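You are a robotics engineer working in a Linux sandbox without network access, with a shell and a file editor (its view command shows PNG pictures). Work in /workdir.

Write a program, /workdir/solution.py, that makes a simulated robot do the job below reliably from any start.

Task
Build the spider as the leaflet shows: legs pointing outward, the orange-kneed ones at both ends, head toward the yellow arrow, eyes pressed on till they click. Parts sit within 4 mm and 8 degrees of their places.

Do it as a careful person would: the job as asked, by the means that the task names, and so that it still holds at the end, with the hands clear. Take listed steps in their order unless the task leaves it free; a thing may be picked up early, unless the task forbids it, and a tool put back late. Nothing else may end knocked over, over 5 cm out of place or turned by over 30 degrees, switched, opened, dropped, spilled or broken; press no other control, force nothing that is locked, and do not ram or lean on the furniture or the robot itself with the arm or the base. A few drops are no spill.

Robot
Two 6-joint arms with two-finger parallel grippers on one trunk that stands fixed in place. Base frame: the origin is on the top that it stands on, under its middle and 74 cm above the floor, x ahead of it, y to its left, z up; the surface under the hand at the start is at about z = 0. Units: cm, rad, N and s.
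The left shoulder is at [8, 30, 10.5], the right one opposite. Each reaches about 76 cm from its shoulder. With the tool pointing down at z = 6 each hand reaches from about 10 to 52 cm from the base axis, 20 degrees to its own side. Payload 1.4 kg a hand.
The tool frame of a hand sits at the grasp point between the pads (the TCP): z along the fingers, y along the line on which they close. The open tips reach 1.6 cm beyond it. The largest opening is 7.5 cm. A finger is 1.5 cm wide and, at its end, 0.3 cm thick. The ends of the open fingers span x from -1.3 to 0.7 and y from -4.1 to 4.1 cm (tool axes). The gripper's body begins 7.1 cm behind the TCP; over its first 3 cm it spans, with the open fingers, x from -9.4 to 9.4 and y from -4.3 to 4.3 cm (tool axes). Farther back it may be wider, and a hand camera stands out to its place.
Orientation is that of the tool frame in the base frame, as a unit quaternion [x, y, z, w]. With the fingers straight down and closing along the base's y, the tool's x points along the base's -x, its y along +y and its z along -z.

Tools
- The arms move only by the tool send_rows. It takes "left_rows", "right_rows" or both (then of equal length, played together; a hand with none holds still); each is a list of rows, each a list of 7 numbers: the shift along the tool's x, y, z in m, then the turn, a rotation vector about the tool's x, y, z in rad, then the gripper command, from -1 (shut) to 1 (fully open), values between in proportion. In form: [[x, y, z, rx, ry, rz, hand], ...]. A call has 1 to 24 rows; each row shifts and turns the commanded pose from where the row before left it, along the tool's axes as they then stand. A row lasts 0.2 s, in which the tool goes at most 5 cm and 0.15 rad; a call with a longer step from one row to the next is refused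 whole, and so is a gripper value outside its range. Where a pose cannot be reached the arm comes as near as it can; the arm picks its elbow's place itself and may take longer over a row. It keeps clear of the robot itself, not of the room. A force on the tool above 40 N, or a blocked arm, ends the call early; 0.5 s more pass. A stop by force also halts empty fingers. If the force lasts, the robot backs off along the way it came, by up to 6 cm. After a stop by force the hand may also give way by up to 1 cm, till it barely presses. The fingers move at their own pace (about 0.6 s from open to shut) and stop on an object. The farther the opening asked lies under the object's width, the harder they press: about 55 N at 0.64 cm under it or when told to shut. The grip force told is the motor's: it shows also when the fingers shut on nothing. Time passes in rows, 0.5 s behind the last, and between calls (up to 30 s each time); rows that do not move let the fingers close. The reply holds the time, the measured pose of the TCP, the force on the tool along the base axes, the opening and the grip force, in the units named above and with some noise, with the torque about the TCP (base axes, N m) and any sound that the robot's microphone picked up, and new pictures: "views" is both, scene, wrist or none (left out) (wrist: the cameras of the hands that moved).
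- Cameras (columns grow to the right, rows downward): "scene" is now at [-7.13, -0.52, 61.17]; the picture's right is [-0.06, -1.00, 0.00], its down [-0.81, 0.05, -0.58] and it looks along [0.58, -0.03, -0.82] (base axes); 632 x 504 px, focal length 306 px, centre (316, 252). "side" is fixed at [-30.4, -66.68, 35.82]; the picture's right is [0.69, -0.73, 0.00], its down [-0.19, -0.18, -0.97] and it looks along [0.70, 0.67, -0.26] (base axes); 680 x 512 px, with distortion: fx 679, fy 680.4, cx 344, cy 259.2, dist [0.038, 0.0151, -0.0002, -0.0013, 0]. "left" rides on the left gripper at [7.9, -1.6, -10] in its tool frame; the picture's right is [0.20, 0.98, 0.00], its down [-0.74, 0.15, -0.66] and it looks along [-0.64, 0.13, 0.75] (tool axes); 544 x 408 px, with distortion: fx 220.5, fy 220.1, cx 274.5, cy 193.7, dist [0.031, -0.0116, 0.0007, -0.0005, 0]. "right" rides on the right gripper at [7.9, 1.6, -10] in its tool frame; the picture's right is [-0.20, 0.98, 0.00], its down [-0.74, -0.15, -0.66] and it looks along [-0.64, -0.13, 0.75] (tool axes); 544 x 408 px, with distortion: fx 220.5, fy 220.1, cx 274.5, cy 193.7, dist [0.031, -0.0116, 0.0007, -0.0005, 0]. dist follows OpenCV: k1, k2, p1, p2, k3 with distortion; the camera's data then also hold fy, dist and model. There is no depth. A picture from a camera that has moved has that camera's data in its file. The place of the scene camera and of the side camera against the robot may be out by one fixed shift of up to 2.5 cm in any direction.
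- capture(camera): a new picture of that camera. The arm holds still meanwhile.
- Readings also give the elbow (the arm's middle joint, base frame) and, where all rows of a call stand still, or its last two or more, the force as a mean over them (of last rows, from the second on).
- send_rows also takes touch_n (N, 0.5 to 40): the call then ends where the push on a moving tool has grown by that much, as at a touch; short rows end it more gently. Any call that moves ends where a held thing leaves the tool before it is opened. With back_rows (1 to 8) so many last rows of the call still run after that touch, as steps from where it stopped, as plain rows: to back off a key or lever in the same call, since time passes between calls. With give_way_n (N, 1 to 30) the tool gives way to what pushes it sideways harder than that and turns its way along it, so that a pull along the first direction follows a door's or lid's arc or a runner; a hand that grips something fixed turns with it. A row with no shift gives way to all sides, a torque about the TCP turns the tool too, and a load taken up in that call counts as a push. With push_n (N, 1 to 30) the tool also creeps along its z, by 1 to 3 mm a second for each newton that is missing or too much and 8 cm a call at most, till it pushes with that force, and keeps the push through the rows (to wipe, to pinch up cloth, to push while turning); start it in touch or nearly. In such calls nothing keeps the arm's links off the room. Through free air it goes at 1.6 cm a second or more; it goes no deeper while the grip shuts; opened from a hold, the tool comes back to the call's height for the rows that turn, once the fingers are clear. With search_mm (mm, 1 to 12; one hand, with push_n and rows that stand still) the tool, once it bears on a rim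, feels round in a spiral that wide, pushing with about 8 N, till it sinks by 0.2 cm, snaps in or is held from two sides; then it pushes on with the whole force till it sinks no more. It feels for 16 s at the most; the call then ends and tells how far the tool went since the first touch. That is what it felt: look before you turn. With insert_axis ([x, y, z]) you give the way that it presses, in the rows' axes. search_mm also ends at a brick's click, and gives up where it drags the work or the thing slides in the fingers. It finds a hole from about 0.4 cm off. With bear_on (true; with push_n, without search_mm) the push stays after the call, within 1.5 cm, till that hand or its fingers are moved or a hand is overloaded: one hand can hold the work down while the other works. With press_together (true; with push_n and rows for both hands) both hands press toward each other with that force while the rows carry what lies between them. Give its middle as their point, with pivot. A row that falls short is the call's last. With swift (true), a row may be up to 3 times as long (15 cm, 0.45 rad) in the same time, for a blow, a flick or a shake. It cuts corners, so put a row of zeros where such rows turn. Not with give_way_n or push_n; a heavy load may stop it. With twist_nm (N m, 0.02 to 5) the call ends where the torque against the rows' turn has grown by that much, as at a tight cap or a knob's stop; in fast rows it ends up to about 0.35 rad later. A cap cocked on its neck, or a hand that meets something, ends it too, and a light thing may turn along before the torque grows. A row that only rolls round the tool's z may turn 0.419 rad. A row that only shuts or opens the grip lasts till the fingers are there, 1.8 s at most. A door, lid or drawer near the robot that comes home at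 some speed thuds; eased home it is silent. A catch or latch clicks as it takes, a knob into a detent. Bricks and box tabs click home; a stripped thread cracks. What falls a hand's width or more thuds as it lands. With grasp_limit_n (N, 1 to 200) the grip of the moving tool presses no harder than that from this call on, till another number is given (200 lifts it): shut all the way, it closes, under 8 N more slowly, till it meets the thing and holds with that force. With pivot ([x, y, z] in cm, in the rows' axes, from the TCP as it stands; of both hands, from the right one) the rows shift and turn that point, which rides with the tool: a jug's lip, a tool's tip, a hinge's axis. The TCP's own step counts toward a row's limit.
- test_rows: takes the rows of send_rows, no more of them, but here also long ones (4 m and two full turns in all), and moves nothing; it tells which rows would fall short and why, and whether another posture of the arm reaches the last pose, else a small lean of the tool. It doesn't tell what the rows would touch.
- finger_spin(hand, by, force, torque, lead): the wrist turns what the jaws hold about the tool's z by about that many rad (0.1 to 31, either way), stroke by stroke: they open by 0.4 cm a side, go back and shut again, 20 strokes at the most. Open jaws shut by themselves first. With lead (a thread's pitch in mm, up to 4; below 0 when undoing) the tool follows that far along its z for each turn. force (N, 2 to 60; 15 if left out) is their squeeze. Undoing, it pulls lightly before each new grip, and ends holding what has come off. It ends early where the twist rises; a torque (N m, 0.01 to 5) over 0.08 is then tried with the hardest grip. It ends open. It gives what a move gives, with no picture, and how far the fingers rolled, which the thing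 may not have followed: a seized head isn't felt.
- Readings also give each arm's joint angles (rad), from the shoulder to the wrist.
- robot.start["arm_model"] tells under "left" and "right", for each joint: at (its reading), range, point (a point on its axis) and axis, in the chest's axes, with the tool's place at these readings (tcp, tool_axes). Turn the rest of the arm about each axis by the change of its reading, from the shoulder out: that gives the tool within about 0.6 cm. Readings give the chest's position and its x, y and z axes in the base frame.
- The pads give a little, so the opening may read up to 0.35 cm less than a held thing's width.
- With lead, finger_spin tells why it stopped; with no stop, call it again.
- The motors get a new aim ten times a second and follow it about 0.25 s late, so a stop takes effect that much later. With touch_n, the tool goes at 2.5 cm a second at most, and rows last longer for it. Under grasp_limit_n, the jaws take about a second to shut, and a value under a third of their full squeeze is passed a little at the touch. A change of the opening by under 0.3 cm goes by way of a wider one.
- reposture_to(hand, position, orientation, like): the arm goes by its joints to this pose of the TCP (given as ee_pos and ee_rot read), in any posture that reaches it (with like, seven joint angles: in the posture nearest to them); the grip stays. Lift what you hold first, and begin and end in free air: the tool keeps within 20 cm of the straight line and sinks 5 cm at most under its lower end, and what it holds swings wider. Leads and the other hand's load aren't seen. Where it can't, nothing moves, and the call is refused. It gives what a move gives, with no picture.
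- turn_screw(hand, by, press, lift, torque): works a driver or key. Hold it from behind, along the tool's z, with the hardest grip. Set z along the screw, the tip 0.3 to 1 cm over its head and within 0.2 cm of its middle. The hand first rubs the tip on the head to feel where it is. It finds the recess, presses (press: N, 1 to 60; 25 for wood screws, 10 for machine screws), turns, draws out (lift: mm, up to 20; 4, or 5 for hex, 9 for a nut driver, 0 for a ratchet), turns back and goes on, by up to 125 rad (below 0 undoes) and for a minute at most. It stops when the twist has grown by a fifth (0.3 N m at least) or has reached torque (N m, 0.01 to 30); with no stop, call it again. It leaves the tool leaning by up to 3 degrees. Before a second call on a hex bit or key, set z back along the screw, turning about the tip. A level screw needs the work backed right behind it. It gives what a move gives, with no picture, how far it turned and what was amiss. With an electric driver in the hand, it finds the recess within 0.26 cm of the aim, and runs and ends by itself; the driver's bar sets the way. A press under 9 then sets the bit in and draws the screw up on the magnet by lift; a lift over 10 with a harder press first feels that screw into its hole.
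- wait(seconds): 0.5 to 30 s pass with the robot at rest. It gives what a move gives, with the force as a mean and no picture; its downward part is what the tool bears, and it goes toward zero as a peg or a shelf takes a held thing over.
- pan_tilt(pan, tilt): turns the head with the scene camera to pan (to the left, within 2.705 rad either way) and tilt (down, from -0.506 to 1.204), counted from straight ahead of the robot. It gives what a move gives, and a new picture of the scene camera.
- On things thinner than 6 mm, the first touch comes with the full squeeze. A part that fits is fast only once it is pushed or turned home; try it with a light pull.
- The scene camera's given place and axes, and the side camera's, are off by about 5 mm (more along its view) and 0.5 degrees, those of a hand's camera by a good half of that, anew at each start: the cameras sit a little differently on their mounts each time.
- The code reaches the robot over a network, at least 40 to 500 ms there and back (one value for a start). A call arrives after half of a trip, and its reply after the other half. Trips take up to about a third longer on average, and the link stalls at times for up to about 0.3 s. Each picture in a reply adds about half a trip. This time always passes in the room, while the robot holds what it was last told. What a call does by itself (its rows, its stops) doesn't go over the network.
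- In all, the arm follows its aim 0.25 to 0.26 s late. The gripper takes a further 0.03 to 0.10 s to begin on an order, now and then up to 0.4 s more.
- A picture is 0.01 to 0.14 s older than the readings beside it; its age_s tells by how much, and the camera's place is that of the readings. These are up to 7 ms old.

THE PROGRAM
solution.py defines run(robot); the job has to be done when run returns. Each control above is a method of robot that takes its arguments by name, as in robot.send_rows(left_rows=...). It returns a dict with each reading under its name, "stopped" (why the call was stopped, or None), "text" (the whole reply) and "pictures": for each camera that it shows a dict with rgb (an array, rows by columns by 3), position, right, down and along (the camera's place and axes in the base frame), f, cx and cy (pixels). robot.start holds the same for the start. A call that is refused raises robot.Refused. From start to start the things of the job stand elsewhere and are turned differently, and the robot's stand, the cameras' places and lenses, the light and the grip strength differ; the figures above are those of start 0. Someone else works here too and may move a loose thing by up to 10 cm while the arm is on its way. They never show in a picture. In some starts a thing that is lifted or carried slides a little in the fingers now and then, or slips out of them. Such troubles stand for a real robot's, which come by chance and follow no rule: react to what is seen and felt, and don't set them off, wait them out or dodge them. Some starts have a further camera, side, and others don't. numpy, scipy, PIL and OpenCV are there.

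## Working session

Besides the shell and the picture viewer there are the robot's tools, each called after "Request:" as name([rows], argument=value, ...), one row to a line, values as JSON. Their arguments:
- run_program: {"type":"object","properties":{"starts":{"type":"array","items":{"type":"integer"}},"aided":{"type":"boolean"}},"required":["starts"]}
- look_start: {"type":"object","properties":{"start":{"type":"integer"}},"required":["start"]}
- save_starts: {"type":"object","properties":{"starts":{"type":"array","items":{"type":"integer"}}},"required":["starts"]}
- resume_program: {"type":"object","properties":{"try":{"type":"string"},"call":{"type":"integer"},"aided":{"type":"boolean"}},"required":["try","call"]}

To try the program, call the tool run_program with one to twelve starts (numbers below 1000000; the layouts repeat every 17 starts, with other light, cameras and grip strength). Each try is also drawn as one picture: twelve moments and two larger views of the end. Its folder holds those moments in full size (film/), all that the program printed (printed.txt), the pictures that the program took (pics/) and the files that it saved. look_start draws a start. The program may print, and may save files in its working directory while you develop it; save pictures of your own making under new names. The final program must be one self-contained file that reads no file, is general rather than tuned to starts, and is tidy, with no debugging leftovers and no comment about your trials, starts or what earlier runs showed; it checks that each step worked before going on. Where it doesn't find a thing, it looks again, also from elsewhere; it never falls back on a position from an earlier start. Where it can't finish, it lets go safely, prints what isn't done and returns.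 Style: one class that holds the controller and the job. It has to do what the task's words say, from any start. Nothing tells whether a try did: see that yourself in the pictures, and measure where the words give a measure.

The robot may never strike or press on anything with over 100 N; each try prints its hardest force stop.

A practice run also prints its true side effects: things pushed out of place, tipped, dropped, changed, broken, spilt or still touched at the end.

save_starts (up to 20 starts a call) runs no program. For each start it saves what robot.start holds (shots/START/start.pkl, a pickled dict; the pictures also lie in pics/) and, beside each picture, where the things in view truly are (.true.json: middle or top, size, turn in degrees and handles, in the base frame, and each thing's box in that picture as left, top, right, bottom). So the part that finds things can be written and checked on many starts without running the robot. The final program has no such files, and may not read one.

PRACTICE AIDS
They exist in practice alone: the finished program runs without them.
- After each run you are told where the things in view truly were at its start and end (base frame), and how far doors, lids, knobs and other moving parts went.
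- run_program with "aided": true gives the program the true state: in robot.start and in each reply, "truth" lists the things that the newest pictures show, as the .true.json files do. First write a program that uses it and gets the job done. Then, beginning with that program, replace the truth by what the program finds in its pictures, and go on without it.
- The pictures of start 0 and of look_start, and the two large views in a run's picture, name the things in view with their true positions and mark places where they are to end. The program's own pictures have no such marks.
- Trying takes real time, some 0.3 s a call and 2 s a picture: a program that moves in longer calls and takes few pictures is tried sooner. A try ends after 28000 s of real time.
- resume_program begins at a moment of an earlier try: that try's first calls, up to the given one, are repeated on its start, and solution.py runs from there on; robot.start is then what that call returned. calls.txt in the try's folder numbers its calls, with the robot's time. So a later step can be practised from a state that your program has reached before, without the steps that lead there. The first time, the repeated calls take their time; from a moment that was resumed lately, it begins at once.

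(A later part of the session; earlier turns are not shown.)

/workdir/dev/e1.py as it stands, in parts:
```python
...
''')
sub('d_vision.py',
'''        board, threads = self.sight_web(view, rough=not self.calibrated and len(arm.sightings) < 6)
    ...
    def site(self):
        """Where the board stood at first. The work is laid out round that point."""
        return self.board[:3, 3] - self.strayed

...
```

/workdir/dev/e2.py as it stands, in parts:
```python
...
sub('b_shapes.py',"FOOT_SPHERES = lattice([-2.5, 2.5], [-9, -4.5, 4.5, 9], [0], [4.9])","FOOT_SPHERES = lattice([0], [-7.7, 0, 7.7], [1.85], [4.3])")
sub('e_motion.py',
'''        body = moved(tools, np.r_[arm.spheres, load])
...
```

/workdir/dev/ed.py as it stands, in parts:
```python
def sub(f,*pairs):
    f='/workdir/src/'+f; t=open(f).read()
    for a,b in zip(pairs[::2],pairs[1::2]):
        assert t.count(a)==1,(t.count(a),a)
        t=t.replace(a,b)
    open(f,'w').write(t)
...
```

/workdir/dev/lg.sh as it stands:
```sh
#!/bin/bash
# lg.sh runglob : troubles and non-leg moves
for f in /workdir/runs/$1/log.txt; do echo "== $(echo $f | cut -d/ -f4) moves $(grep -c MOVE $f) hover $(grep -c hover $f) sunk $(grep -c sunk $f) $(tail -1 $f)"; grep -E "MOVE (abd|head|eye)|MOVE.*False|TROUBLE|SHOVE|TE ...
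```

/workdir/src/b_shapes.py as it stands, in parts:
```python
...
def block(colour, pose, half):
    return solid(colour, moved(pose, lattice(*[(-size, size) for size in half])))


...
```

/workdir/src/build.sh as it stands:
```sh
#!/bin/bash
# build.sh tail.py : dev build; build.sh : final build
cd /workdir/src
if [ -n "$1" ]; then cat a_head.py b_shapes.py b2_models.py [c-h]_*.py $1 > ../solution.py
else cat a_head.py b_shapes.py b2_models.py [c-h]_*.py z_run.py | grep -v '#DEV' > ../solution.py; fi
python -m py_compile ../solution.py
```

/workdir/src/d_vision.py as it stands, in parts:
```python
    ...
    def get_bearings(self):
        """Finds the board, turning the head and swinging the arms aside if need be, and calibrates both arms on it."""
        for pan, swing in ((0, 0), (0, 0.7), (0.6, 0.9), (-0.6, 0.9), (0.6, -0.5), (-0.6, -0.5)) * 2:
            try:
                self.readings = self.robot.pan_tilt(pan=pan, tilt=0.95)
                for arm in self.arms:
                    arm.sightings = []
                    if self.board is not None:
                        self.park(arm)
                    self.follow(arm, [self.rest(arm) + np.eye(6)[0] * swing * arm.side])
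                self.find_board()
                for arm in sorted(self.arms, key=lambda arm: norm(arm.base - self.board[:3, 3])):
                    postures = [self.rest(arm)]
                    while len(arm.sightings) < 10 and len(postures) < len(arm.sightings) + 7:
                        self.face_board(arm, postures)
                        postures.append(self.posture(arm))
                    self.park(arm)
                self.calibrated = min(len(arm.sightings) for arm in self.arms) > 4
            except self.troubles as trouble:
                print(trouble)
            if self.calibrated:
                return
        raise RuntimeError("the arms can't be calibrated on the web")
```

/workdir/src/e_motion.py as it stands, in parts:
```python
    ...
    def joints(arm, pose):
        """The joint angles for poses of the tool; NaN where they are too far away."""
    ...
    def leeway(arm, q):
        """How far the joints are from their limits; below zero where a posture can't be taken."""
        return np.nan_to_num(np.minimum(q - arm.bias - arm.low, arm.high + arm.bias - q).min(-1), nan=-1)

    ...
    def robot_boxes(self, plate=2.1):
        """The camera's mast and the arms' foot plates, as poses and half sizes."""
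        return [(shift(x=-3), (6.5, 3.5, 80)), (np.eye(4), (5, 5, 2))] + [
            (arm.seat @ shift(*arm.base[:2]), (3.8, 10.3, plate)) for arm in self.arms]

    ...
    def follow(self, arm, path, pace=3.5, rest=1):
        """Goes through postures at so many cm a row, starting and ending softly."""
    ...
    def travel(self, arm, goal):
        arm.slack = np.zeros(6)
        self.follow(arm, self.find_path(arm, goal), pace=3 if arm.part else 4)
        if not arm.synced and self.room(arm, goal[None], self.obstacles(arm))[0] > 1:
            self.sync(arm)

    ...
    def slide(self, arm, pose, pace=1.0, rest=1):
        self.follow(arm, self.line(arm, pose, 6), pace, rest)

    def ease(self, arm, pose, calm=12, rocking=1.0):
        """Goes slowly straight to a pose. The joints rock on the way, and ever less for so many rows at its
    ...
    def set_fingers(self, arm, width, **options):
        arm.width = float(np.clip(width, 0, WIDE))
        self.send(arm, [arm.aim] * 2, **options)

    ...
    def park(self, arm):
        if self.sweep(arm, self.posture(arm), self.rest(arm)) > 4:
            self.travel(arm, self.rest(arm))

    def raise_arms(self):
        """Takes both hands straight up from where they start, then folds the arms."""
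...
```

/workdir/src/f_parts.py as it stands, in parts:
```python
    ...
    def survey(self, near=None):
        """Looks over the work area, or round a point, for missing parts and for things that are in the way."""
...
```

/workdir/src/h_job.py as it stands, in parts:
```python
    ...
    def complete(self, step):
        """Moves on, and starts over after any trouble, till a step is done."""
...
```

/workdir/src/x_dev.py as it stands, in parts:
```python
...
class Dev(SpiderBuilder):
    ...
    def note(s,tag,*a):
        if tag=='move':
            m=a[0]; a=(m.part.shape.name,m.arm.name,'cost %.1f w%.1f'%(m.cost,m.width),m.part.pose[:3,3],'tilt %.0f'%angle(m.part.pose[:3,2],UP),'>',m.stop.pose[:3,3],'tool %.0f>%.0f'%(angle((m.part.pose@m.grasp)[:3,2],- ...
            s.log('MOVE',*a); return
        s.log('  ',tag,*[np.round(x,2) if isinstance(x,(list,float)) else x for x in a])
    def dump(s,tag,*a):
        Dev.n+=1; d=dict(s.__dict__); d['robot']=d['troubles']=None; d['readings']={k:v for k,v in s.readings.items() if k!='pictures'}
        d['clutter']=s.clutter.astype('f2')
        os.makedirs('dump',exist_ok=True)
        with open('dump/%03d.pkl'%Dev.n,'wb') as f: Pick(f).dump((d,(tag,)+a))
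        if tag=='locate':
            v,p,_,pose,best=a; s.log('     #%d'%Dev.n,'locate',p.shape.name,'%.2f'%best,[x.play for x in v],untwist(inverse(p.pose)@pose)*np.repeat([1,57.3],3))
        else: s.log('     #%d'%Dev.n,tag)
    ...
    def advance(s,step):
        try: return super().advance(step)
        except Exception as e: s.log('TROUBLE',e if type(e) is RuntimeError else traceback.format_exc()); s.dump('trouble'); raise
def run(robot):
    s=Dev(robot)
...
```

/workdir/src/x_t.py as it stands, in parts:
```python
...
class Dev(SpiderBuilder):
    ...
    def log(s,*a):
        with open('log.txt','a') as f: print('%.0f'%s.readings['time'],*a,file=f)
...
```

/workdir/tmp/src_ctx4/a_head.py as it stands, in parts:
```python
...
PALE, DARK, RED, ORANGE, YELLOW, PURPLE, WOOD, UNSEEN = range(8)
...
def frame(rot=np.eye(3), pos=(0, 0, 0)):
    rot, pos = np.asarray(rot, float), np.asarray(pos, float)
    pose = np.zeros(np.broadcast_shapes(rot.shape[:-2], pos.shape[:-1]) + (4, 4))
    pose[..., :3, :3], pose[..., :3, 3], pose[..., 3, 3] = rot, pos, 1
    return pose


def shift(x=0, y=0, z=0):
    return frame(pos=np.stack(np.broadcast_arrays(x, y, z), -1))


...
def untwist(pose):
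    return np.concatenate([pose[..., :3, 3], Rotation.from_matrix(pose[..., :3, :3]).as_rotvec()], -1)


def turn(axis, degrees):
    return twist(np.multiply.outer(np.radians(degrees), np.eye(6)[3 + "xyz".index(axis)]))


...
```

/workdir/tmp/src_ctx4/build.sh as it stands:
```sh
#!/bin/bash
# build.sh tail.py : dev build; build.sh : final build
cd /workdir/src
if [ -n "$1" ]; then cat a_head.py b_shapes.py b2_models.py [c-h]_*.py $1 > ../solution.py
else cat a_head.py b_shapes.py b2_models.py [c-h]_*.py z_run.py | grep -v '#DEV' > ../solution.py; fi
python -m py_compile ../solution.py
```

Request:
run_program(starts=[32,37,33,24,50,54,66])

```text
start 32: the program ran to its end; ended at 2037 s after 950 calls; force stops 0; side effects: none; picture: runs/027_start32/film.png
truly, at the start (base frame, cm): web board middle [39.4, -1.4, 2.6], turned -91.0 degrees; long spider leg middle [43.0, -32.3, 6.1], turned -1.0 degrees; long spider leg middle [43.1, -28.4, 6.1], turned -3.0 degrees; short spider leg middle [41.5, -36.5, 5.5], turned -1.0 degrees; short spider leg middle [41.8, -23.9, 5.5], turned -1.0 degrees; short spider leg middle [42.9, 22.1, 5.5], turned 0.0 degrees; short spider leg middle [42.9, 30.5, 5.5], turned 0.0 degrees; long spider leg middle [44.2, 26.3, 6.1], turned 0.0 degrees; long spider leg middle [44.2, 34.7, 6.1], turned 0.0 degrees; spider abdomen middle [29.7, -33.8, 4.8], turned 7.0 degrees; spider head middle [30.9, 32.4, 3.8], turned 48.0 degrees; spider eye middle [23.7, 17.8, 1.0], turned 8.0 degrees; spider eye middle [27.7, 18.3, 0.8], turned -167.0 degrees; parts stand middle [37.7, 28.3, 2.4], turned -90.0 degrees; parts stand middle [36.5, -30.0, 2.4], turned -91.0 degrees; yellow plug middle [34.9, -46.0, 0.7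], turned 176.0 degrees
truly, at the end (base frame, cm): web board middle [39.4, -1.4, 2.6], turned -91.0 degrees; long spider leg middle [43.0, -32.3, 6.1], turned -1.0 degrees; long spider leg middle [43.1, -28.4, 6.1], turned -3.0 degrees; short spider leg middle [41.5, -36.5, 5.5], turned -1.0 degrees; short spider leg middle [41.8, -23.9, 5.5], turned -1.0 degrees; short spider leg middle [42.9, 22.1, 5.5], turned 0.0 degrees; short spider leg middle [42.9, 30.5, 5.5], turned 0.0 degrees; long spider leg middle [44.2, 26.3, 6.1], turned 0.0 degrees; long spider leg middle [44.2, 34.7, 6.1], turned 0.0 degrees; spider abdomen middle [29.7, -33.8, 4.8], turned 7.0 degrees; spider head middle [30.9, 32.4, 3.8], turned 48.0 degrees; spider eye middle [23.7, 17.8, 1.0], turned 8.0 degrees; spider eye middle [27.7, 18.3, 0.8], turned -167.0 degrees; parts stand middle [36.5, -30.0, 2.4], turned -91.0 degrees; parts stand middle [37.7, 28.3, 2.4], turned -90.0 degrees; yellow plug middle [34.9, -46.0, 0.7], turned 176.0 degrees
operands could not be broadcast together with shapes (0,) (3,) 
operands could not be broadcast together with shapes (0,) (3,) 
operands could not be broadcast together with shapes (0,) (3,) 
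operands could not be broadcast together with shapes (0,) (3,) 
operands could not be broadcast together with shapes (0,) (3,) 
operands could not be broadcast together with shapes (0,) (3,) 
operands could not be broadcast together with shapes (0,) (3,) 
operands could not be broadcast together with shapes (0,) (3,) 
operands could not be broadcast together with shapes (0,) (3,) 
operands could not be broadcast together with shapes (0,) (3,) 
operands could not be broadcast together with shapes (0,) (3,) 
operands could not be broadcast together with shapes (0,) (3,) 
operands could not be broadcast together with shapes (0,) (3,) 
operands could not be broadcast together with shapes (0,) (3,) 
operands could not be broadcast together with shapes (0,) (3,) 
operands could not be broadcast together with shapes (0,) (3,) 
operands could not be broadcast together with shapes (0,) (3,) 
operands could not be broadcast together with shapes (0,) (3,) 
operands could not be broadcast together with shapes (0,) (3,) 
operands could not be broadcast together with shapes (0,) (3,) 
operands could not be broadcast together with shapes (0,) (3,) 
operands could not be broadcast together with shapes (0,) (3,) 
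operands could not be broadcast together with shapes (0,) (3,) 
operands could not be broadcast together with shapes (0,) (3,) 
the abdomen can't be put in its place
Not put in place: abdomen, long leg, long leg, short leg, short leg, short leg, short leg, long leg, long leg, head, eye, eye

start 37: the program ran to its end; ended at 2047 s after 944 calls; force stops 0; side effects: none; picture: runs/027_start37/film.png
truly, at the start (base frame, cm): web board middle [33.8, -0.5, 2.6], turned -93.0 degrees; long spider leg middle [42.9, -31.4, 6.1], turned -6.0 degrees; long spider leg middle [43.4, -27.2, 6.1], turned -6.0 degrees; short spider leg middle [41.2, -35.4, 5.5], turned -6.0 degrees; short spider leg middle [42.5, -22.9, 5.5], turned -6.0 degrees; short spider leg middle [37.7, 22.1, 5.5], turned 2.0 degrees; short spider leg middle [37.3, 30.5, 5.5], turned 2.0 degrees; long spider leg middle [38.9, 26.3, 6.1], turned 2.0 degrees; long spider leg middle [38.5, 34.7, 6.1], turned 2.0 degrees; spider abdomen middle [29.1, -31.2, 4.8], turned 16.0 degrees; spider head middle [12.4, 33.4, 2.0], turned -121.0 degrees; spider eye middle [23.8, 22.0, 2.2], turned -115.0 degrees; spider eye middle [27.1, 16.2, 0.8], turned 114.0 degrees; parts stand middle [36.6, -28.6, 2.4], turned -96.0 degrees; parts stand middle [32.2, 28.1, 2.4], turned -88.0 degrees; yellow plug middle [34.9, -46.0, 0.7], turned 176.0 degrees
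truly, at the end (base frame, cm): web board middle [33.8, -0.5, 2.6], turned -93.0 degrees; long spider leg middle [42.9, -31.4, 6.1], turned -6.0 degrees; long spider leg middle [43.4, -27.2, 6.1], turned -6.0 degrees; short spider leg middle [41.2, -35.4, 5.5], turned -6.0 degrees; short spider leg middle [42.5, -22.9, 5.5], turned -6.0 degrees; short spider leg middle [37.7, 22.1, 5.5], turned 2.0 degrees; short spider leg middle [37.3, 30.5, 5.5], turned 2.0 degrees; long spider leg middle [38.9, 26.3, 6.1], turned 2.0 degrees; long spider leg middle [38.5, 34.7, 6.1], turned 2.0 degrees; spider abdomen middle [29.1, -31.2, 4.8], turned 16.0 degrees; spider head middle [12.4, 33.4, 2.0], turned -121.0 degrees; spider eye middle [23.8, 22.0, 2.2], turned -115.0 degrees; spider eye middle [27.1, 16.2, 0.8], turned 114.0 degrees; parts stand middle [32.2, 28.1, 2.4], turned -88.0 degrees; parts stand middle [36.6, -28.6, 2.4], turned -96.0 degrees; yellow plug middle [34.9, -46.0, 0.7], turned 176.0 degrees
truly, parts that move: brown prop box lid flap turns from 90 (shut) to 0 (open) degrees: 0 at the start, 0 to 0 on the way, 0 at the end
operands could not be broadcast together with shapes (0,) (3,) 
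operands could not be broadcast together with shapes (0,) (3,) 
operands could not be broadcast together with shapes (0,) (3,) 
operands could not be broadcast together with shapes (0,) (3,) 
operands could not be broadcast together with shapes (0,) (3,) 
operands could not be broadcast together with shapes (0,) (3,) 
operands could not be broadcast together with shapes (0,) (3,) 
operands could not be broadcast together with shapes (0,) (3,) 
operands could not be broadcast together with shapes (0,) (3,) 
operands could not be broadcast together with shapes (0,) (3,) 
operands could not be broadcast together with shapes (0,) (3,) 
operands could not be broadcast together with shapes (0,) (3,) 
operands could not be broadcast together with shapes (0,) (3,) 
operands could not be broadcast together with shapes (0,) (3,) 
operands could not be broadcast together with shapes (0,) (3,) 
operands could not be broadcast together with shapes (0,) (3,) 
operands could not be broadcast together with shapes (0,) (3,) 
operands could not be broadcast together with shapes (0,) (3,) 
operands could not be broadcast together with shapes (0,) (3,) 
operands could not be broadcast together with shapes (0,) (3,) 
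operands could not be broadcast together with shapes (0,) (3,) 
operands could not be broadcast together with shapes (0,) (3,) 
operands could not be broadcast together with shapes (0,) (3,) 
operands could not be broadcast together with shapes (0,) (3,) 
the abdomen can't be put in its place
Not put in place: abdomen, long leg, long leg, short leg, short leg, short leg, short leg, long leg, long leg, head, eye, eye

start 33: the program ran to its end; ended at 1863 s after 944 calls; force stops 0; side effects: none; picture: runs/027_start33/film.png
truly, at the start (base frame, cm): web board middle [35.3, -0.4, 2.6], turned -87.0 degrees; long spider leg middle [39.5, -32.0, 6.1], turned -7.0 degrees; long spider leg middle [40.0, -27.5, 6.1], turned -7.0 degrees; short spider leg middle [37.6, -35.9, 5.5], turned -7.0 degrees; short spider leg middle [39.1, -23.4, 5.5], turned -7.0 degrees; short spider leg middle [44.8, 20.6, 5.5], turned 2.0 degrees; short spider leg middle [44.5, 29.0, 5.5], turned 2.0 degrees; long spider leg middle [46.0, 24.9, 6.1], turned 2.0 degrees; long spider leg middle [45.7, 33.3, 6.1], turned 2.0 degrees; spider abdomen middle [25.7, -23.3, 4.8], turned -74.0 degrees; spider head middle [21.0, 33.0, 2.6], turned -116.0 degrees; spider eye middle [21.5, 19.0, 1.0], turned -25.0 degrees; spider eye middle [20.6, 22.2, 0.8], turned -9.0 degrees; parts stand middle [39.4, 26.8, 2.4], turned -88.0 degrees; parts stand middle [33.1, -29.0, 2.4], turned -97.0 degrees; yellow plug middle [34.9, -46.0, 0.7], turned 176.0 degrees
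truly, at the end (base frame, cm): web board middle [35.3, -0.4, 2.6], turned -87.0 degrees; long spider leg middle [39.5, -32.0, 6.1], turned -7.0 degrees; long spider leg middle [40.0, -27.5, 6.1], turned -7.0 degrees; short spider leg middle [37.6, -35.9, 5.5], turned -7.0 degrees; short spider leg middle [39.1, -23.4, 5.5], turned -7.0 degrees; short spider leg middle [44.8, 20.6, 5.5], turned 2.0 degrees; short spider leg middle [44.5, 29.0, 5.5], turned 2.0 degrees; long spider leg middle [46.0, 24.9, 6.1], turned 2.0 degrees; long spider leg middle [45.7, 33.3, 6.1], turned 2.0 degrees; spider abdomen middle [25.7, -23.3, 4.8], turned -74.0 degrees; spider head middle [21.0, 33.0, 2.6], turned -116.0 degrees; spider eye middle [21.5, 19.0, 1.0], turned -25.0 degrees; spider eye middle [20.6, 22.2, 0.8], turned -9.0 degrees; parts stand middle [33.1, -29.0, 2.4], turned -97.0 degrees; parts stand middle [39.4, 26.8, 2.4], turned -88.0 degrees; yellow plug middle [34.9, -46.0, 0.7], turned 176.0 degrees
truly, parts that move: brown prop box lid flap turns from 90 (shut) to 0 (open) degrees: 0 at the start, 0 to 0 on the way, 0 at the end
operands could not be broadcast together with shapes (0,) (3,) 
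operands could not be broadcast together with shapes (0,) (3,) 
operands could not be broadcast together with shapes (0,) (3,) 
operands could not be broadcast together with shapes (0,) (3,) 
operands could not be broadcast together with shapes (0,) (3,) 
operands could not be broadcast together with shapes (0,) (3,) 
operands could not be broadcast together with shapes (0,) (3,) 
operands could not be broadcast together with shapes (0,) (3,) 
operands could not be broadcast together with shapes (0,) (3,) 
operands could not be broadcast together with shapes (0,) (3,) 
operands could not be broadcast together with shapes (0,) (3,) 
operands could not be broadcast together with shapes (0,) (3,) 
operands could not be broadcast together with shapes (0,) (3,) 
operands could not be broadcast together with shapes (0,) (3,) 
operands could not be broadcast together with shapes (0,) (3,) 
operands could not be broadcast together with shapes (0,) (3,) 
operands could not be broadcast together with shapes (0,) (3,) 
operands could not be broadcast together with shapes (0,) (3,) 
operands could not be broadcast together with shapes (0,) (3,) 
operands could not be broadcast together with shapes (0,) (3,) 
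operands could not be broadcast together with shapes (0,) (3,) 
operands could not be broadcast together with shapes (0,) (3,) 
operands could not be broadcast together with shapes (0,) (3,) 
operands could not be broadcast together with shapes (0,) (3,) 
the abdomen can't be put in its place
Not put in place: abdomen, long leg, long leg, short leg, short leg, short leg, short leg, long leg, long leg, head, eye, eye

start 24: the program ran to its end; ended at 1947 s after 931 calls; force stops 0; side effects: none; picture: runs/027_start24/film.png
truly, at the start (base frame, cm): web board middle [38.2, -1.2, 2.6], turned -89.0 degrees; long spider leg middle [46.0, -30.8, 6.1], turned 8.0 degrees; long spider leg middle [45.4, -26.6, 6.1], turned 8.0 degrees; short spider leg middle [45.2, -35.1, 5.5], turned 8.0 degrees; short spider leg middle [43.5, -22.6, 5.5], turned 8.0 degrees; short spider leg middle [42.5, 21.9, 5.5], turned 0.0 degrees; short spider leg middle [42.5, 30.3, 5.5], turned 0.0 degrees; long spider leg middle [43.8, 26.1, 6.1], turned 0.0 degrees; long spider leg middle [43.8, 34.5, 6.1], turned 0.0 degrees; spider abdomen middle [26.0, -35.7, 4.8], turned -94.0 degrees; spider head middle [26.2, 43.1, 2.1], turned -96.0 degrees; spider eye middle [28.3, 17.1, 1.0], turned -54.0 degrees; spider eye middle [41.8, 17.5, 1.0], turned -169.0 degrees; parts stand middle [37.3, 28.2, 2.4], turned -90.0 degrees; parts stand middle [39.2, -29.6, 2.4], turned -82.0 degrees; yellow plug middle [34.9, -46.0, 0.7], turned 176.0 degrees
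truly, at the end (base frame, cm): web board middle [38.2, -1.2, 2.6], turned -89.0 degrees; long spider leg middle [46.0, -30.8, 6.1], turned 8.0 degrees; long spider leg middle [45.4, -26.6, 6.1], turned 8.0 degrees; short spider leg middle [45.2, -35.1, 5.5], turned 8.0 degrees; short spider leg middle [43.5, -22.6, 5.5], turned 8.0 degrees; short spider leg middle [42.5, 21.9, 5.5], turned 0.0 degrees; short spider leg middle [42.5, 30.3, 5.5], turned 0.0 degrees; long spider leg middle [43.8, 26.1, 6.1], turned 0.0 degrees; long spider leg middle [43.8, 34.5, 6.1], turned 0.0 degrees; spider abdomen middle [26.0, -35.7, 4.8], turned -94.0 degrees; spider head middle [26.2, 43.1, 2.1], turned -96.0 degrees; spider eye middle [28.3, 17.1, 1.0], turned -54.0 degrees; spider eye middle [41.8, 17.5, 1.0], turned -169.0 degrees; parts stand middle [37.3, 28.2, 2.4], turned -90.0 degrees; parts stand middle [39.2, -29.6, 2.4], turned -82.0 degrees; yellow plug middle [34.9, -46.0, 0.7], turned 176.0 degrees
truly, parts that move: brown prop box lid flap turns from 90 (shut) to 0 (open) degrees: 0 at the start, 0 to 0 on the way, 0 at the end
operands could not be broadcast together with shapes (0,) (3,) 
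operands could not be broadcast together with shapes (0,) (3,) 
operands could not be broadcast together with shapes (0,) (3,) 
operands could not be broadcast together with shapes (0,) (3,) 
operands could not be broadcast together with shapes (0,) (3,) 
operands could not be broadcast together with shapes (0,) (3,) 
operands could not be broadcast together with shapes (0,) (3,) 
operands could not be broadcast together with shapes (0,) (3,) 
operands could not be broadcast together with shapes (0,) (3,) 
operands could not be broadcast together with shapes (0,) (3,) 
operands could not be broadcast together with shapes (0,) (3,) 
operands could not be broadcast together with shapes (0,) (3,) 
operands could not be broadcast together with shapes (0,) (3,) 
operands could not be broadcast together with shapes (0,) (3,) 
operands could not be broadcast together with shapes (0,) (3,) 
operands could not be broadcast together with shapes (0,) (3,) 
operands could not be broadcast together with shapes (0,) (3,) 
operands could not be broadcast together with shapes (0,) (3,) 
operands could not be broadcast together with shapes (0,) (3,) 
operands could not be broadcast together with shapes (0,) (3,) 
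operands could not be broadcast together with shapes (0,) (3,) 
operands could not be broadcast together with shapes (0,) (3,) 
operands could not be broadcast together with shapes (0,) (3,) 
operands could not be broadcast together with shapes (0,) (3,) 
the abdomen can't be put in its place
Not put in place: abdomen, long leg, long leg, short leg, short leg, short leg, short leg, long leg, long leg, head, eye, eye

start 50: the program ran to its end; ended at 1893 s after 923 calls; force stops 0; side effects: none; picture: runs/027_start50/film.png
truly, at the start (base frame, cm): web board middle [35.3, -0.4, 2.6], turned -87.0 degrees; long spider leg middle [39.5, -32.0, 6.1], turned -6.0 degrees; long spider leg middle [39.9, -28.2, 6.1], turned -11.0 degrees; short spider leg middle [37.6, -35.8, 5.5], turned -7.0 degrees; short spider leg middle [39.1, -23.3, 5.5], turned -6.0 degrees; short spider leg middle [44.8, 20.6, 5.5], turned 2.0 degrees; short spider leg middle [44.5, 29.0, 5.5], turned 2.0 degrees; long spider leg middle [46.0, 24.9, 6.1], turned 2.0 degrees; long spider leg middle [45.7, 33.3, 6.1], turned 2.0 degrees; spider abdomen middle [25.7, -23.3, 4.8], turned -74.0 degrees; spider head middle [21.0, 33.0, 2.6], turned -116.0 degrees; spider eye middle [21.5, 19.0, 1.0], turned -25.0 degrees; spider eye middle [20.6, 22.2, 0.8], turned -9.0 degrees; parts stand middle [39.4, 26.8, 2.4], turned -88.0 degrees; parts stand middle [33.2, -29.0, 2.4], turned -97.0 degrees; yellow plug middle [34.9, -46.0, 0.7], turned 176.0 degrees
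truly, at the end (base frame, cm): web board middle [35.3, -0.4, 2.6], turned -87.0 degrees; long spider leg middle [39.5, -32.0, 6.1], turned -6.0 degrees; long spider leg middle [39.9, -28.2, 6.1], turned -11.0 degrees; short spider leg middle [37.6, -35.8, 5.5], turned -7.0 degrees; short spider leg middle [39.1, -23.3, 5.5], turned -6.0 degrees; short spider leg middle [44.8, 20.6, 5.5], turned 2.0 degrees; short spider leg middle [44.5, 29.0, 5.5], turned 2.0 degrees; long spider leg middle [46.0, 24.9, 6.1], turned 2.0 degrees; long spider leg middle [45.7, 33.3, 6.1], turned 2.0 degrees; spider abdomen middle [25.7, -23.3, 4.8], turned -74.0 degrees; spider head middle [21.0, 33.0, 2.6], turned -116.0 degrees; spider eye middle [21.5, 19.0, 1.0], turned -25.0 degrees; spider eye middle [20.6, 22.2, 0.8], turned -9.0 degrees; parts stand middle [33.2, -29.0, 2.4], turned -97.0 degrees; parts stand middle [39.4, 26.8, 2.4], turned -88.0 degrees; yellow plug middle [34.9, -46.0, 0.7], turned 176.0 degrees
truly, parts that move: brown prop box lid flap turns from 90 (shut) to 0 (open) degrees: 0 at the start, 0 to 0 on the way, 0 at the end
operands could not be broadcast together with shapes (0,) (3,) 
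operands could not be broadcast together with shapes (0,) (3,) 
operands could not be broadcast together with shapes (0,) (3,) 
operands could not be broadcast together with shapes (0,) (3,) 
operands could not be broadcast together with shapes (0,) (3,) 
operands could not be broadcast together with shapes (0,) (3,) 
operands could not be broadcast together with shapes (0,) (3,) 
operands could not be broadcast together with shapes (0,) (3,) 
operands could not be broadcast together with shapes (0,) (3,) 
operands could not be broadcast together with shapes (0,) (3,) 
operands could not be broadcast together with shapes (0,) (3,) 
operands could not be broadcast together with shapes (0,) (3,) 
operands could not be broadcast together with shapes (0,) (3,) 
operands could not be broadcast together with shapes (0,) (3,) 
operands could not be broadcast together with shapes (0,) (3,) 
operands could not be broadcast together with shapes (0,) (3,) 
operands could not be broadcast together with shapes (0,) (3,) 
operands could not be broadcast together with shapes (0,) (3,) 
operands could not be broadcast together with shapes (0,) (3,) 
operands could not be broadcast together with shapes (0,) (3,) 
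operands could not be broadcast together with shapes (0,) (3,) 
operands could not be broadcast together with shapes (0,) (3,) 
operands could not be broadcast together with shapes (0,) (3,) 
operands could not be broadcast together with shapes (0,) (3,) 
the abdomen can't be put in its place
Not put in place: abdomen, long leg, long leg, short leg, short leg, short leg, short leg, long leg, long leg, head, eye, eye

start 54: the program ran to its end; ended at 2213 s after 943 calls; force stops 0; side effects: none; picture: runs/027_start54/film.png
truly, at the start (base frame, cm): web board middle [33.8, -0.5, 2.6], turned -93.0 degrees; long spider leg middle [42.9, -31.4, 6.1], turned -6.0 degrees; long spider leg middle [43.4, -27.2, 6.1], turned -6.0 degrees; short spider leg middle [41.2, -35.4, 5.5], turned -6.0 degrees; short spider leg middle [42.5, -22.9, 5.5], turned -6.0 degrees; short spider leg middle [37.7, 22.1, 5.5], turned 2.0 degrees; short spider leg middle [37.3, 30.5, 5.5], turned 2.0 degrees; long spider leg middle [38.9, 26.3, 6.1], turned 2.0 degrees; long spider leg middle [38.5, 34.7, 6.1], turned 2.0 degrees; spider abdomen middle [29.1, -31.2, 4.8], turned 16.0 degrees; spider head middle [12.4, 33.4, 2.0], turned -121.0 degrees; spider eye middle [23.8, 22.0, 2.2], turned -115.0 degrees; spider eye middle [27.1, 16.2, 0.8], turned 114.0 degrees; parts stand middle [36.6, -28.6, 2.4], turned -96.0 degrees; parts stand middle [32.2, 28.1, 2.4], turned -88.0 degrees; yellow plug middle [34.9, -46.0, 0.7], turned 176.0 degrees
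truly, at the end (base frame, cm): web board middle [33.8, -0.5, 2.6], turned -93.0 degrees; long spider leg middle [42.9, -31.4, 6.1], turned -6.0 degrees; long spider leg middle [43.4, -27.2, 6.1], turned -6.0 degrees; short spider leg middle [41.2, -35.4, 5.5], turned -6.0 degrees; short spider leg middle [42.5, -22.9, 5.5], turned -6.0 degrees; short spider leg middle [37.7, 22.1, 5.5], turned 2.0 degrees; short spider leg middle [37.3, 30.5, 5.5], turned 2.0 degrees; long spider leg middle [38.9, 26.3, 6.1], turned 2.0 degrees; long spider leg middle [38.5, 34.7, 6.1], turned 2.0 degrees; spider abdomen middle [29.1, -31.2, 4.8], turned 16.0 degrees; spider head middle [12.4, 33.4, 2.0], turned -121.0 degrees; spider eye middle [23.8, 22.0, 2.2], turned -115.0 degrees; spider eye middle [27.1, 16.2, 0.8], turned 114.0 degrees; parts stand middle [32.2, 28.1, 2.4], turned -88.0 degrees; parts stand middle [36.6, -28.6, 2.4], turned -96.0 degrees; yellow plug middle [34.9, -46.0, 0.7], turned 176.0 degrees
truly, parts that move: brown prop box lid flap turns from 90 (shut) to 0 (open) degrees: 0 at the start, 0 to 0 on the way, 0 at the end
operands could not be broadcast together with shapes (0,) (3,) 
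operands could not be broadcast together with shapes (0,) (3,) 
operands could not be broadcast together with shapes (0,) (3,) 
operands could not be broadcast together with shapes (0,) (3,) 
operands could not be broadcast together with shapes (0,) (3,) 
operands could not be broadcast together with shapes (0,) (3,) 
operands could not be broadcast together with shapes (0,) (3,) 
operands could not be broadcast together with shapes (0,) (3,) 
operands could not be broadcast together with shapes (0,) (3,) 
operands could not be broadcast together with shapes (0,) (3,) 
operands could not be broadcast together with shapes (0,) (3,) 
operands could not be broadcast together with shapes (0,) (3,) 
operands could not be broadcast together with shapes (0,) (3,) 
operands could not be broadcast together with shapes (0,) (3,) 
operands could not be broadcast together with shapes (0,) (3,) 
operands could not be broadcast together with shapes (0,) (3,) 
operands could not be broadcast together with shapes (0,) (3,) 
operands could not be broadcast together with shapes (0,) (3,) 
operands could not be broadcast together with shapes (0,) (3,) 
operands could not be broadcast together with shapes (0,) (3,) 
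operands could not be broadcast together with shapes (0,) (3,) 
operands could not be broadcast together with shapes (0,) (3,) 
operands could not be broadcast together with shapes (0,) (3,) 
operands could not be broadcast together with shapes (0,) (3,) 
the abdomen can't be put in its place
Not put in place: abdomen, long leg, long leg, short leg, short leg, short leg, short leg, long leg, long leg, head, eye, eye

start 66: the program ran to its end; ended at 2112 s after 927 calls; force stops 0; side effects: none; picture: runs/027_start66/film.png
truly, at the start (base frame, cm): web board middle [39.4, -1.4, 2.6], turned -91.0 degrees; long spider leg middle [43.0, -32.3, 6.1], turned -1.0 degrees; long spider leg middle [43.1, -28.1, 6.1], turned -1.0 degrees; short spider leg middle [41.5, -36.5, 5.5], turned -1.0 degrees; short spider leg middle [41.8, -23.9, 5.5], turned -1.0 degrees; short spider leg middle [42.9, 22.1, 5.5], turned 0.0 degrees; short spider leg middle [42.9, 30.5, 5.5], turned 0.0 degrees; long spider leg middle [44.2, 26.3, 6.1], turned 0.0 degrees; long spider leg middle [44.2, 34.7, 6.1], turned 0.0 degrees; spider abdomen middle [29.7, -33.8, 4.8], turned 7.0 degrees; spider head middle [30.9, 32.4, 3.8], turned 48.0 degrees; spider eye middle [23.7, 17.8, 1.0], turned 8.0 degrees; spider eye middle [27.7, 18.3, 0.8], turned -167.0 degrees; parts stand middle [37.7, 28.3, 2.4], turned -90.0 degrees; parts stand middle [36.5, -30.0, 2.4], turned -91.0 degrees; yellow plug middle [34.9, -46.0, 0.7], turned 176.0 degrees
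truly, at the end (base frame, cm): web board middle [39.4, -1.4, 2.6], turned -91.0 degrees; long spider leg middle [43.0, -32.3, 6.1], turned -1.0 degrees; long spider leg middle [43.1, -28.1, 6.1], turned -1.0 degrees; short spider leg middle [41.5, -36.5, 5.5], turned -1.0 degrees; short spider leg middle [41.8, -23.9, 5.5], turned -1.0 degrees; short spider leg middle [42.9, 22.1, 5.5], turned 0.0 degrees; short spider leg middle [42.9, 30.5, 5.5], turned 0.0 degrees; long spider leg middle [44.2, 26.3, 6.1], turned 0.0 degrees; long spider leg middle [44.2, 34.7, 6.1], turned 0.0 degrees; spider abdomen middle [29.7, -33.8, 4.8], turned 7.0 degrees; spider head middle [30.9, 32.4, 3.8], turned 48.0 degrees; spider eye middle [23.7, 17.8, 1.0], turned 8.0 degrees; spider eye middle [27.7, 18.3, 0.8], turned -167.0 degrees; parts stand middle [36.5, -30.0, 2.4], turned -91.0 degrees; parts stand middle [37.7, 28.3, 2.4], turned -90.0 degrees; yellow plug middle [34.9, -46.0, 0.7], turned 176.0 degrees
truly, parts that move: brown prop box lid flap turns from 90 (shut) to 0 (open) degrees: 0 at the start, 0 to 0 on the way, 0 at the end
operands could not be broadcast together with shapes (0,) (3,) 
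operands could not be broadcast together with shapes (0,) (3,) 
operands could not be broadcast together with shapes (0,) (3,) 
operands could not be broadcast together with shapes (0,) (3,) 
operands could not be broadcast together with shapes (0,) (3,) 
operands could not be broadcast together with shapes (0,) (3,) 
operands could not be broadcast together with shapes (0,) (3,) 
operands could not be broadcast together with shapes (0,) (3,) 
operands could not be broadcast together with shapes (0,) (3,) 
operands could not be broadcast together with shapes (0,) (3,) 
operands could not be broadcast together with shapes (0,) (3,) 
operands could not be broadcast together with shapes (0,) (3,) 
operands could not be broadcast together with shapes (0,) (3,) 
operands could not be broadcast together with shapes (0,) (3,) 
operands could not be broadcast together with shapes (0,) (3,) 
operands could not be broadcast together with shapes (0,) (3,) 
operands could not be broadcast together with shapes (0,) (3,) 
operands could not be broadcast together with shapes (0,) (3,) 
operands could not be broadcast together with shapes (0,) (3,) 
operands could not be broadcast together with shapes (0,) (3,) 
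operands could not be broadcast together with shapes (0,) (3,) 
operands could not be broadcast together with shapes (0,) (3,) 
operands could not be broadcast together with shapes (0,) (3,) 
operands could not be broadcast together with shapes (0,) (3,) 
the abdomen can't be put in its place
Not put in place: abdomen, long leg, long leg, short leg, short leg, short leg, short leg, long leg, long leg, head, eye, eye
```

```bash
cd /workdir; grep -m1 -A16 Traceback runs/027_start32/log.txt | cut -c1-150; for f in runs/027_*/log.txt; do grep " board " $f | awk '{printf "%s ",$3}' | cut -c1-150; echo; done
```

```text
246 TROUBLE Traceback (most recent call last):
  File "solution.py", line 1738, in advance
    try: return super().advance(step)
                ~~~~~~~~~~~~~~~^^^^^^
  File "solution.py", line 1638, in advance
    parts = self.loose(step.shape)
  File "solution.py", line 1622, in loose
    self.survey(near)
    ~~~~~~~~~~~^^^^^^
  File "solution.py", line 1290, in survey
    self.discover(views, low, high, lying, closely)
    ~~~~~~~~~~~~~^^^^^^^^^^^^^^^^^^^^^^^^^^^^^^^^^^
  File "solution.py", line 1214, in discover
    guesses = self.guesses(shape, self.colour_fields(views, low, high), low, lying)
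                                  ~~~~~~~~~~~~~~~~~~^^^^^^^^^^^^^^^^^^
  File "solution.py", line 1168, in colour_fields
    known = self.covered(view, things + [(self.board, BOARD_SOLIDS[1:]), (np.eye(4), self.fixtures)], step=2)
0 0 0 0 0 0 0 0 0 0 0 0 0 0 0 0 0 0 0 0 0 0 0 0 0 0 0 0 0 0 0 0 0 0 0 0 0 0 0 0 0 0 0 0 0 0 

0 0 0 0 0 0 0 0 0 0 0 0 0 0 0 0 0 0 0 0 0 0 0 0 0 0 0 0 0 0 0 0 0 0 0 0 0 0 0 0 0 0 0 0 0 0 0 0 

0 0 0 0 0 0 0 0 0 0 0 0 0 0 0 0 0 0 0 0 0 0 0 0 0 0 0 0 0 0 0 0 0 0 0 0 0 0 0 0 0 0 0 0 0 0 

0 0 0 0 0 0 0 0 0 0 0 0 0 0 0 0 0 0 0 0 0 0 0 0 0 0 0 0 0 0 0 0 0 0 0 0 0 0 0 0 0 0 0 0 0 0 0 0 0 

0 0 0 0 0 0 0 0 0 0 0 0 0 0 0 0 0 0 0 0 0 0 0 0 0 0 0 0 0 0 0 0 0 0 0 0 0 0 0 0 0 0 0 0 0 

0 0 0 0 0 0 0 0 0 0 0 0 0 0 0 0 0 0 0 0 0 0 0 0 0 0 0 0 0 0 0 0 0 0 0 0 0 0 0 0 0 0 0 0 0 0 0 0 

0 0 0 0 0 0 0 0 0 0 0 0 0 0 0 0 0 0 0 0 0 0 0 0 0 0 0 0 0 0 0 0 0 0 0 0 0 0 0 0 0 0 0 0 0 
```

```bash
cd /workdir/dev; python - <<'E'
from ed import *
sub('d_vision.py','''            if self.calibrated:
                return
''','''            if self.calibrated:
                self.fixtures = [block(UNSEEN, *box) for box in self.robot_boxes(plate=0.4)]
                return
''')
sub('x_dev.py','''s.dump('trouble'); raise
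''','''s.dump('trouble'); Dev.bugs+=type(e) is ValueError; assert Dev.bugs<2; raise
''','    n=0\n','    n=bugs=0\n','''        if tag=='move':''','''        if tag=='board' and a[0]<20: return
        if tag=='move':''')
E
../src/build.sh x_dev.py; rm -rf ../runs/027_*/dump ../runs/027_*/pics
```

```text
(no output)
```

Request:
run_program(starts=[32,50])

```text
start 32: the program ran to its end; ended at 1502 s after 692 calls; force stops 0; side effects: none; picture: runs/028_start32/film.png
truly, at the start (base frame, cm): web board middle [39.4, -1.4, 2.6], turned -91.0 degrees; long spider leg middle [43.0, -32.3, 6.1], turned -1.0 degrees; long spider leg middle [43.1, -28.4, 6.1], turned -3.0 degrees; short spider leg middle [41.5, -36.5, 5.5], turned -1.0 degrees; short spider leg middle [41.8, -23.9, 5.5], turned -1.0 degrees; short spider leg middle [42.9, 22.1, 5.5], turned 0.0 degrees; short spider leg middle [42.9, 30.5, 5.5], turned 0.0 degrees; long spider leg middle [44.2, 26.3, 6.1], turned 0.0 degrees; long spider leg middle [44.2, 34.7, 6.1], turned 0.0 degrees; spider abdomen middle [29.7, -33.8, 4.8], turned 7.0 degrees; spider head middle [30.9, 32.4, 3.8], turned 48.0 degrees; spider eye middle [23.7, 17.8, 1.0], turned 8.0 degrees; spider eye middle [27.7, 18.3, 0.8], turned -167.0 degrees; parts stand middle [37.7, 28.3, 2.4], turned -90.0 degrees; parts stand middle [36.5, -30.0, 2.4], turned -91.0 degrees; yellow plug middle [34.9, -46.0, 0.7], turned 176.0 degrees
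truly, at the end (base frame, cm): web board middle [39.4, -1.4, 2.6], turned -91.0 degrees; long spider leg middle [47.5, 4.3, 6.5], turned 39.0 degrees; long spider leg middle [31.2, 4.4, 6.5], turned 141.0 degrees; short spider leg middle [42.1, 5.7, 5.9], turned 71.0 degrees; short spider leg middle [37.0, 5.8, 5.9], turned 106.0 degrees; short spider leg middle [36.7, -8.4, 5.9], turned -107.0 degrees; short spider leg middle [41.9, -8.5, 5.9], turned -73.0 degrees; long spider leg middle [47.4, -7.2, 6.5], turned -39.0 degrees; long spider leg middle [31.1, -7.0, 6.5], turned -143.0 degrees; spider abdomen middle [49.5, -1.5, 5.4], turned -91.0 degrees; spider head middle [31.7, -1.3, 4.5], turned -91.0 degrees; spider eye middle [32.4, -2.4, 7.3], turned -98.0 degrees; spider eye middle [32.5, -0.1, 7.3], turned -175.0 degrees; parts stand middle [36.5, -30.0, 2.4], turned -91.0 degrees; parts stand middle [37.7, 28.4, 2.4], turned -90.0 degrees; yellow plug middle [34.9, -46.0, 0.7], turned 176.0 degrees
The spider is built.

start 50: the program ran to its end; ended at 1685 s after 766 calls; force stops 0; side effects: none; picture: runs/028_start50/film.png
truly, at the start (base frame, cm): web board middle [35.3, -0.4, 2.6], turned -87.0 degrees; long spider leg middle [39.5, -32.0, 6.1], turned -6.0 degrees; long spider leg middle [39.9, -28.2, 6.1], turned -11.0 degrees; short spider leg middle [37.6, -35.8, 5.5], turned -7.0 degrees; short spider leg middle [39.1, -23.3, 5.5], turned -6.0 degrees; short spider leg middle [44.8, 20.6, 5.5], turned 2.0 degrees; short spider leg middle [44.5, 29.0, 5.5], turned 2.0 degrees; long spider leg middle [46.0, 24.9, 6.1], turned 2.0 degrees; long spider leg middle [45.7, 33.3, 6.1], turned 2.0 degrees; spider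 abdomen middle [25.7, -23.3, 4.8], turned -74.0 degrees; spider head middle [21.0, 33.0, 2.6], turned -116.0 degrees; spider eye middle [21.5, 19.0, 1.0], turned -25.0 degrees; spider eye middle [20.6, 22.2, 0.8], turned -9.0 degrees; parts stand middle [39.4, 26.8, 2.4], turned -88.0 degrees; parts stand middle [33.2, -29.0, 2.4], turned -97.0 degrees; yellow plug middle [34.9, -46.0, 0.7], turned 176.0 degrees
truly, at the end (base frame, cm): web board middle [35.3, -0.4, 2.6], turned -87.0 degrees; long spider leg middle [26.8, 4.9, 6.5], turned 145.0 degrees; long spider leg middle [43.2, 5.7, 6.5], turned 41.0 degrees; short spider leg middle [32.5, 6.6, 5.9], turned 109.0 degrees; short spider leg middle [37.5, 6.8, 5.9], turned 76.0 degrees; short spider leg middle [38.3, -7.3, 5.9], turned -69.0 degrees; short spider leg middle [33.1, -7.6, 5.9], turned -104.0 degrees; long spider leg middle [27.4, -6.4, 6.5], turned -139.0 degrees; long spider leg middle [43.8, -5.7, 6.5], turned -35.0 degrees; spider abdomen middle [45.5, 0.1, 5.4], turned -87.0 degrees; spider head middle [27.7, -0.8, 4.5], turned -87.0 degrees; spider eye middle [28.5, -1.9, 7.3], turned -133.0 degrees; spider eye middle [28.4, 0.4, 7.3], turned -24.0 degrees; parts stand middle [33.1, -29.0, 2.4], turned -96.0 degrees; parts stand middle [39.4, 26.8, 2.4], turned -88.0 degrees; yellow plug middle [34.9, -46.0, 0.7], turned 176.0 degrees
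truly, parts that move: brown prop box lid flap turns from 90 (shut) to 0 (open) degrees: 0 at the start, 0 to 0 on the way, 0 at the end; brown prop box left lid wing turns from 90 (shut) to 0 (open) degrees: 0 at the start, 0 to 0 on the way, 0 at the end
the abdomen is no longer where it was
The spider is built.
```

```bash
cd /workdir/dev; ./lg.sh '028*'; grep -h " board " ../runs/028*/log.txt | head
```

```text
== 028_start32 moves 14 hover 45 sunk 35 1502 cpu 132.975640216
283 abdomen right 15.1 w5.7 [28.8 -34.1 3.1] tilt 0 > [16.6 3.9 1.6 ] tool 15>15 False
362 abdomen left 1.8 w5.7 [16.9 4.1 1.6] tilt 0 > [48.0 -1.3 3.4] tool 30>30 True
1054 head left 10.8 w3.8 [28.8 33.2 3.1] tilt 0 > [31.1 -1.1 3.6] tool 22>22 True
1155 eye left 3.1 w1.6 [22.2 18.0 -0.0] tilt 0 > [31.1 -2.3 6.2] tool 30>29 True
1208 TEXT heard: snap
1228 eye left 38.9 w1.6 [26.2 19.6 1.0] tilt 101 > [24. 25.9 2.2] tool 4>5 False
1305 eye left 37.0 w1.6 [23.9 25.9 2.2] tilt 101 > [31.1 -0.0 6.3] tool 37>66 True
1481 TEXT heard: snap
== 028_start50 moves 16 hover 35 sunk 29 1685 cpu 150.784890746
318 abdomen right 3.6 w5.7 [25.5 -23.4 2.9 ] tilt 0 > [45.2 0.2 3.4] tool 21>21 True
325 TROUBLE the abdomen is no longer where it was
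441 abdomen right 33.4 w5.4 [29.4 -31.9 3.2] tilt 73 > [26.9 5.9 2.9] tool 32>27 False
525 abdomen left 7.4 w5.7 [26.8 5.0 3.5] tilt 74 > [45.2 0.2 3.4] tool 28>47 True
1269 head left 29.3 w4.8 [21.4 33. 1.8] tilt 0 > [32.5 47.4 1.6] tool 7>6 False
1344 head left 14.8 w3.8 [32.3 47.2 2.2 ] tilt 19 > [28.4 -0.6 3.6] tool 29>22 True
1461 eye left 2.6 w1.6 [21.3 19.2 -0.0] tilt 0 > [28.4 -1.7 6.3] tool 30>30 True
1518 TEXT heard: snap
1534 eye left 38.5 w1.6 [20.0 21.6 1.0] tilt 100 > [24.2 11.4 1.9] tool 29>52 False
1611 eye right 6.3 w1.6 [24.0 11.7 1.5] tilt 0 > [28.3 0.5 6.3] tool 30>30 True
1665 TEXT heard: snap
```

```bash
cd /workdir/src; cat x_dev.py - > x_t.py <<'E'
def push(s,a,b):
    arm=s.arms[0]; s.park(s.arms[1]); s.set_fingers(arm,0); B=frame(pos=s.board[:3,3])
    P=lambda p:B@shift(*p)@turn('y',180)
    s.travel(arm,s.joints(arm,P((*a,12)))); s.ease(arm,P((*a,4.3)),calm=3); s.ease(arm,P((*b,4.3)),calm=2); s.slide(arm,P((*np.mean([a,b],0),5))); s.slide(arm,P((*np.mean([a,b],0),12)))
def run(robot):
    s=Dev(robot); s.raise_arms(); s.get_bearings(); s.survey()
    push(s,(7,0),(-3,0))
    try:
        for st in s.steps[:3]: s.complete(st); s.log('BOARD',untwist(s.board),s.site())
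    except Exception: s.log(traceback.format_exc())
E
./build.sh x_t.py
```

```text
(no output)
```

Request:
run_program(starts=[32], aided=true)

```text
start 32: the program crashed; ended at 287 s after 131 calls; force stops 0; side effects: none; picture: runs/029_start32/film.png
truly, at the start (base frame, cm): web board middle [39.4, -1.4, 2.6], turned -91.0 degrees; long spider leg middle [43.0, -32.3, 6.1], turned -1.0 degrees; long spider leg middle [43.1, -28.4, 6.1], turned -3.0 degrees; short spider leg middle [41.5, -36.5, 5.5], turned -1.0 degrees; short spider leg middle [41.8, -23.9, 5.5], turned -1.0 degrees; short spider leg middle [42.9, 22.1, 5.5], turned 0.0 degrees; short spider leg middle [42.9, 30.5, 5.5], turned 0.0 degrees; long spider leg middle [44.2, 26.3, 6.1], turned 0.0 degrees; long spider leg middle [44.2, 34.7, 6.1], turned 0.0 degrees; spider abdomen middle [29.7, -33.8, 4.8], turned 7.0 degrees; spider head middle [30.9, 32.4, 3.8], turned 48.0 degrees; spider eye middle [23.7, 17.8, 1.0], turned 8.0 degrees; spider eye middle [27.7, 18.3, 0.8], turned -167.0 degrees; parts stand middle [37.7, 28.3, 2.4], turned -90.0 degrees; parts stand middle [36.5, -30.0, 2.4], turned -91.0 degrees; yellow plug middle [34.9, -46.0, 0.7], turned 176.0 degrees
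truly, at the end (base frame, cm): web board middle [39.4, -1.4, 2.6], turned -91.0 degrees; long spider leg middle [43.0, -32.3, 6.1], turned -1.0 degrees; long spider leg middle [43.1, -28.4, 6.1], turned -3.0 degrees; short spider leg middle [41.5, -36.5, 5.5], turned -1.0 degrees; short spider leg middle [41.8, -23.9, 5.5], turned -1.0 degrees; short spider leg middle [42.9, 22.1, 5.5], turned 0.0 degrees; short spider leg middle [42.9, 30.5, 5.5], turned 0.0 degrees; long spider leg middle [44.2, 26.3, 6.1], turned 0.0 degrees; long spider leg middle [44.2, 34.7, 6.1], turned 0.0 degrees; spider abdomen middle [29.7, -33.8, 4.8], turned 7.0 degrees; spider head middle [30.9, 32.4, 3.8], turned 48.0 degrees; spider eye middle [23.7, 17.8, 1.0], turned 8.0 degrees; spider eye middle [27.7, 18.3, 0.8], turned -167.0 degrees; parts stand middle [36.5, -30.0, 2.4], turned -91.0 degrees; parts stand middle [37.7, 28.3, 2.4], turned -90.0 degrees; yellow plug middle [34.9, -46.0, 0.7], turned 176.0 degrees
solution.py:826: RuntimeWarning: invalid value encountered in cast
  cells = np.clip(np.rint(flat[:, :3] - MAP_CORNER).astype(int), 0, MAP_SIZE - 1)
Traceback (most recent call last):
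  File "solution.py", line 1753, in run
    push(s,(7,0),(-3,0))
    ~~~~^^^^^^^^^^^^^^^^
  File "solution.py", line 1750, in push
    s.travel(arm,s.joints(arm,P((*a,12)))); s.ease(arm,P((*a,4.3)),calm=3); s.ease(arm,P((*b,4.3)),calm=2); s.slide(arm,P((*np.mean([a,b],0),5))); s.slide(arm,P((*np.mean([a,b],0),12)))
    ~~~~~~~~^^^^^^^^^^^^^^^^^^^^^^^^^^^^^^
  File "solution.py", line 938, in travel
    self.follow(arm, self.find_path(arm, goal), pace=3 if arm.part else 4)
                     ~~~~~~~~~~~~~~^^^^^^^^^^^
  File "solution.py", line 886, in find_path
    if advance(start, goal)[1]:
       ~~~~~~~^^^^^^^^^^^^^
  File "solution.py", line 877, in advance
    steps = np.linspace(a, b, int(self.sweep(arm, a, b) / 1.5) + 2)
                              ~~~^^^^^^^^^^^^^^^^^^^^^^^^^^^^^
ValueError: cannot convert float NaN to integer
```

```bash
cd /workdir/dev; ./lg.sh '029*'; grep -hE " board |BOARD|locate" ../runs/029*/log.txt | cut -c1-140| head -30
```

```text
== 029_start32 moves 0 hover 0 sunk 0 281      identify short leg 5 0.82 [40.2 30.8  7.3] tilt 0
```

```bash
cd /workdir/dev; python - <<'E'
from ed import *
sub('e_motion.py','''        arm.slack = np.zeros(6)
        self.follow(arm, self.find_path''','''        if self.leeway(arm, goal) < -0.06:
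            raise RuntimeError(f"the {arm.name} arm can't reach there")
        arm.slack = np.zeros(6)
        self.follow(arm, self.find_path''')
sub('x_t.py',"turn('y',180)","turn('y',155)")
E
../src/build.sh x_t.py
```

```text
(no output)
```

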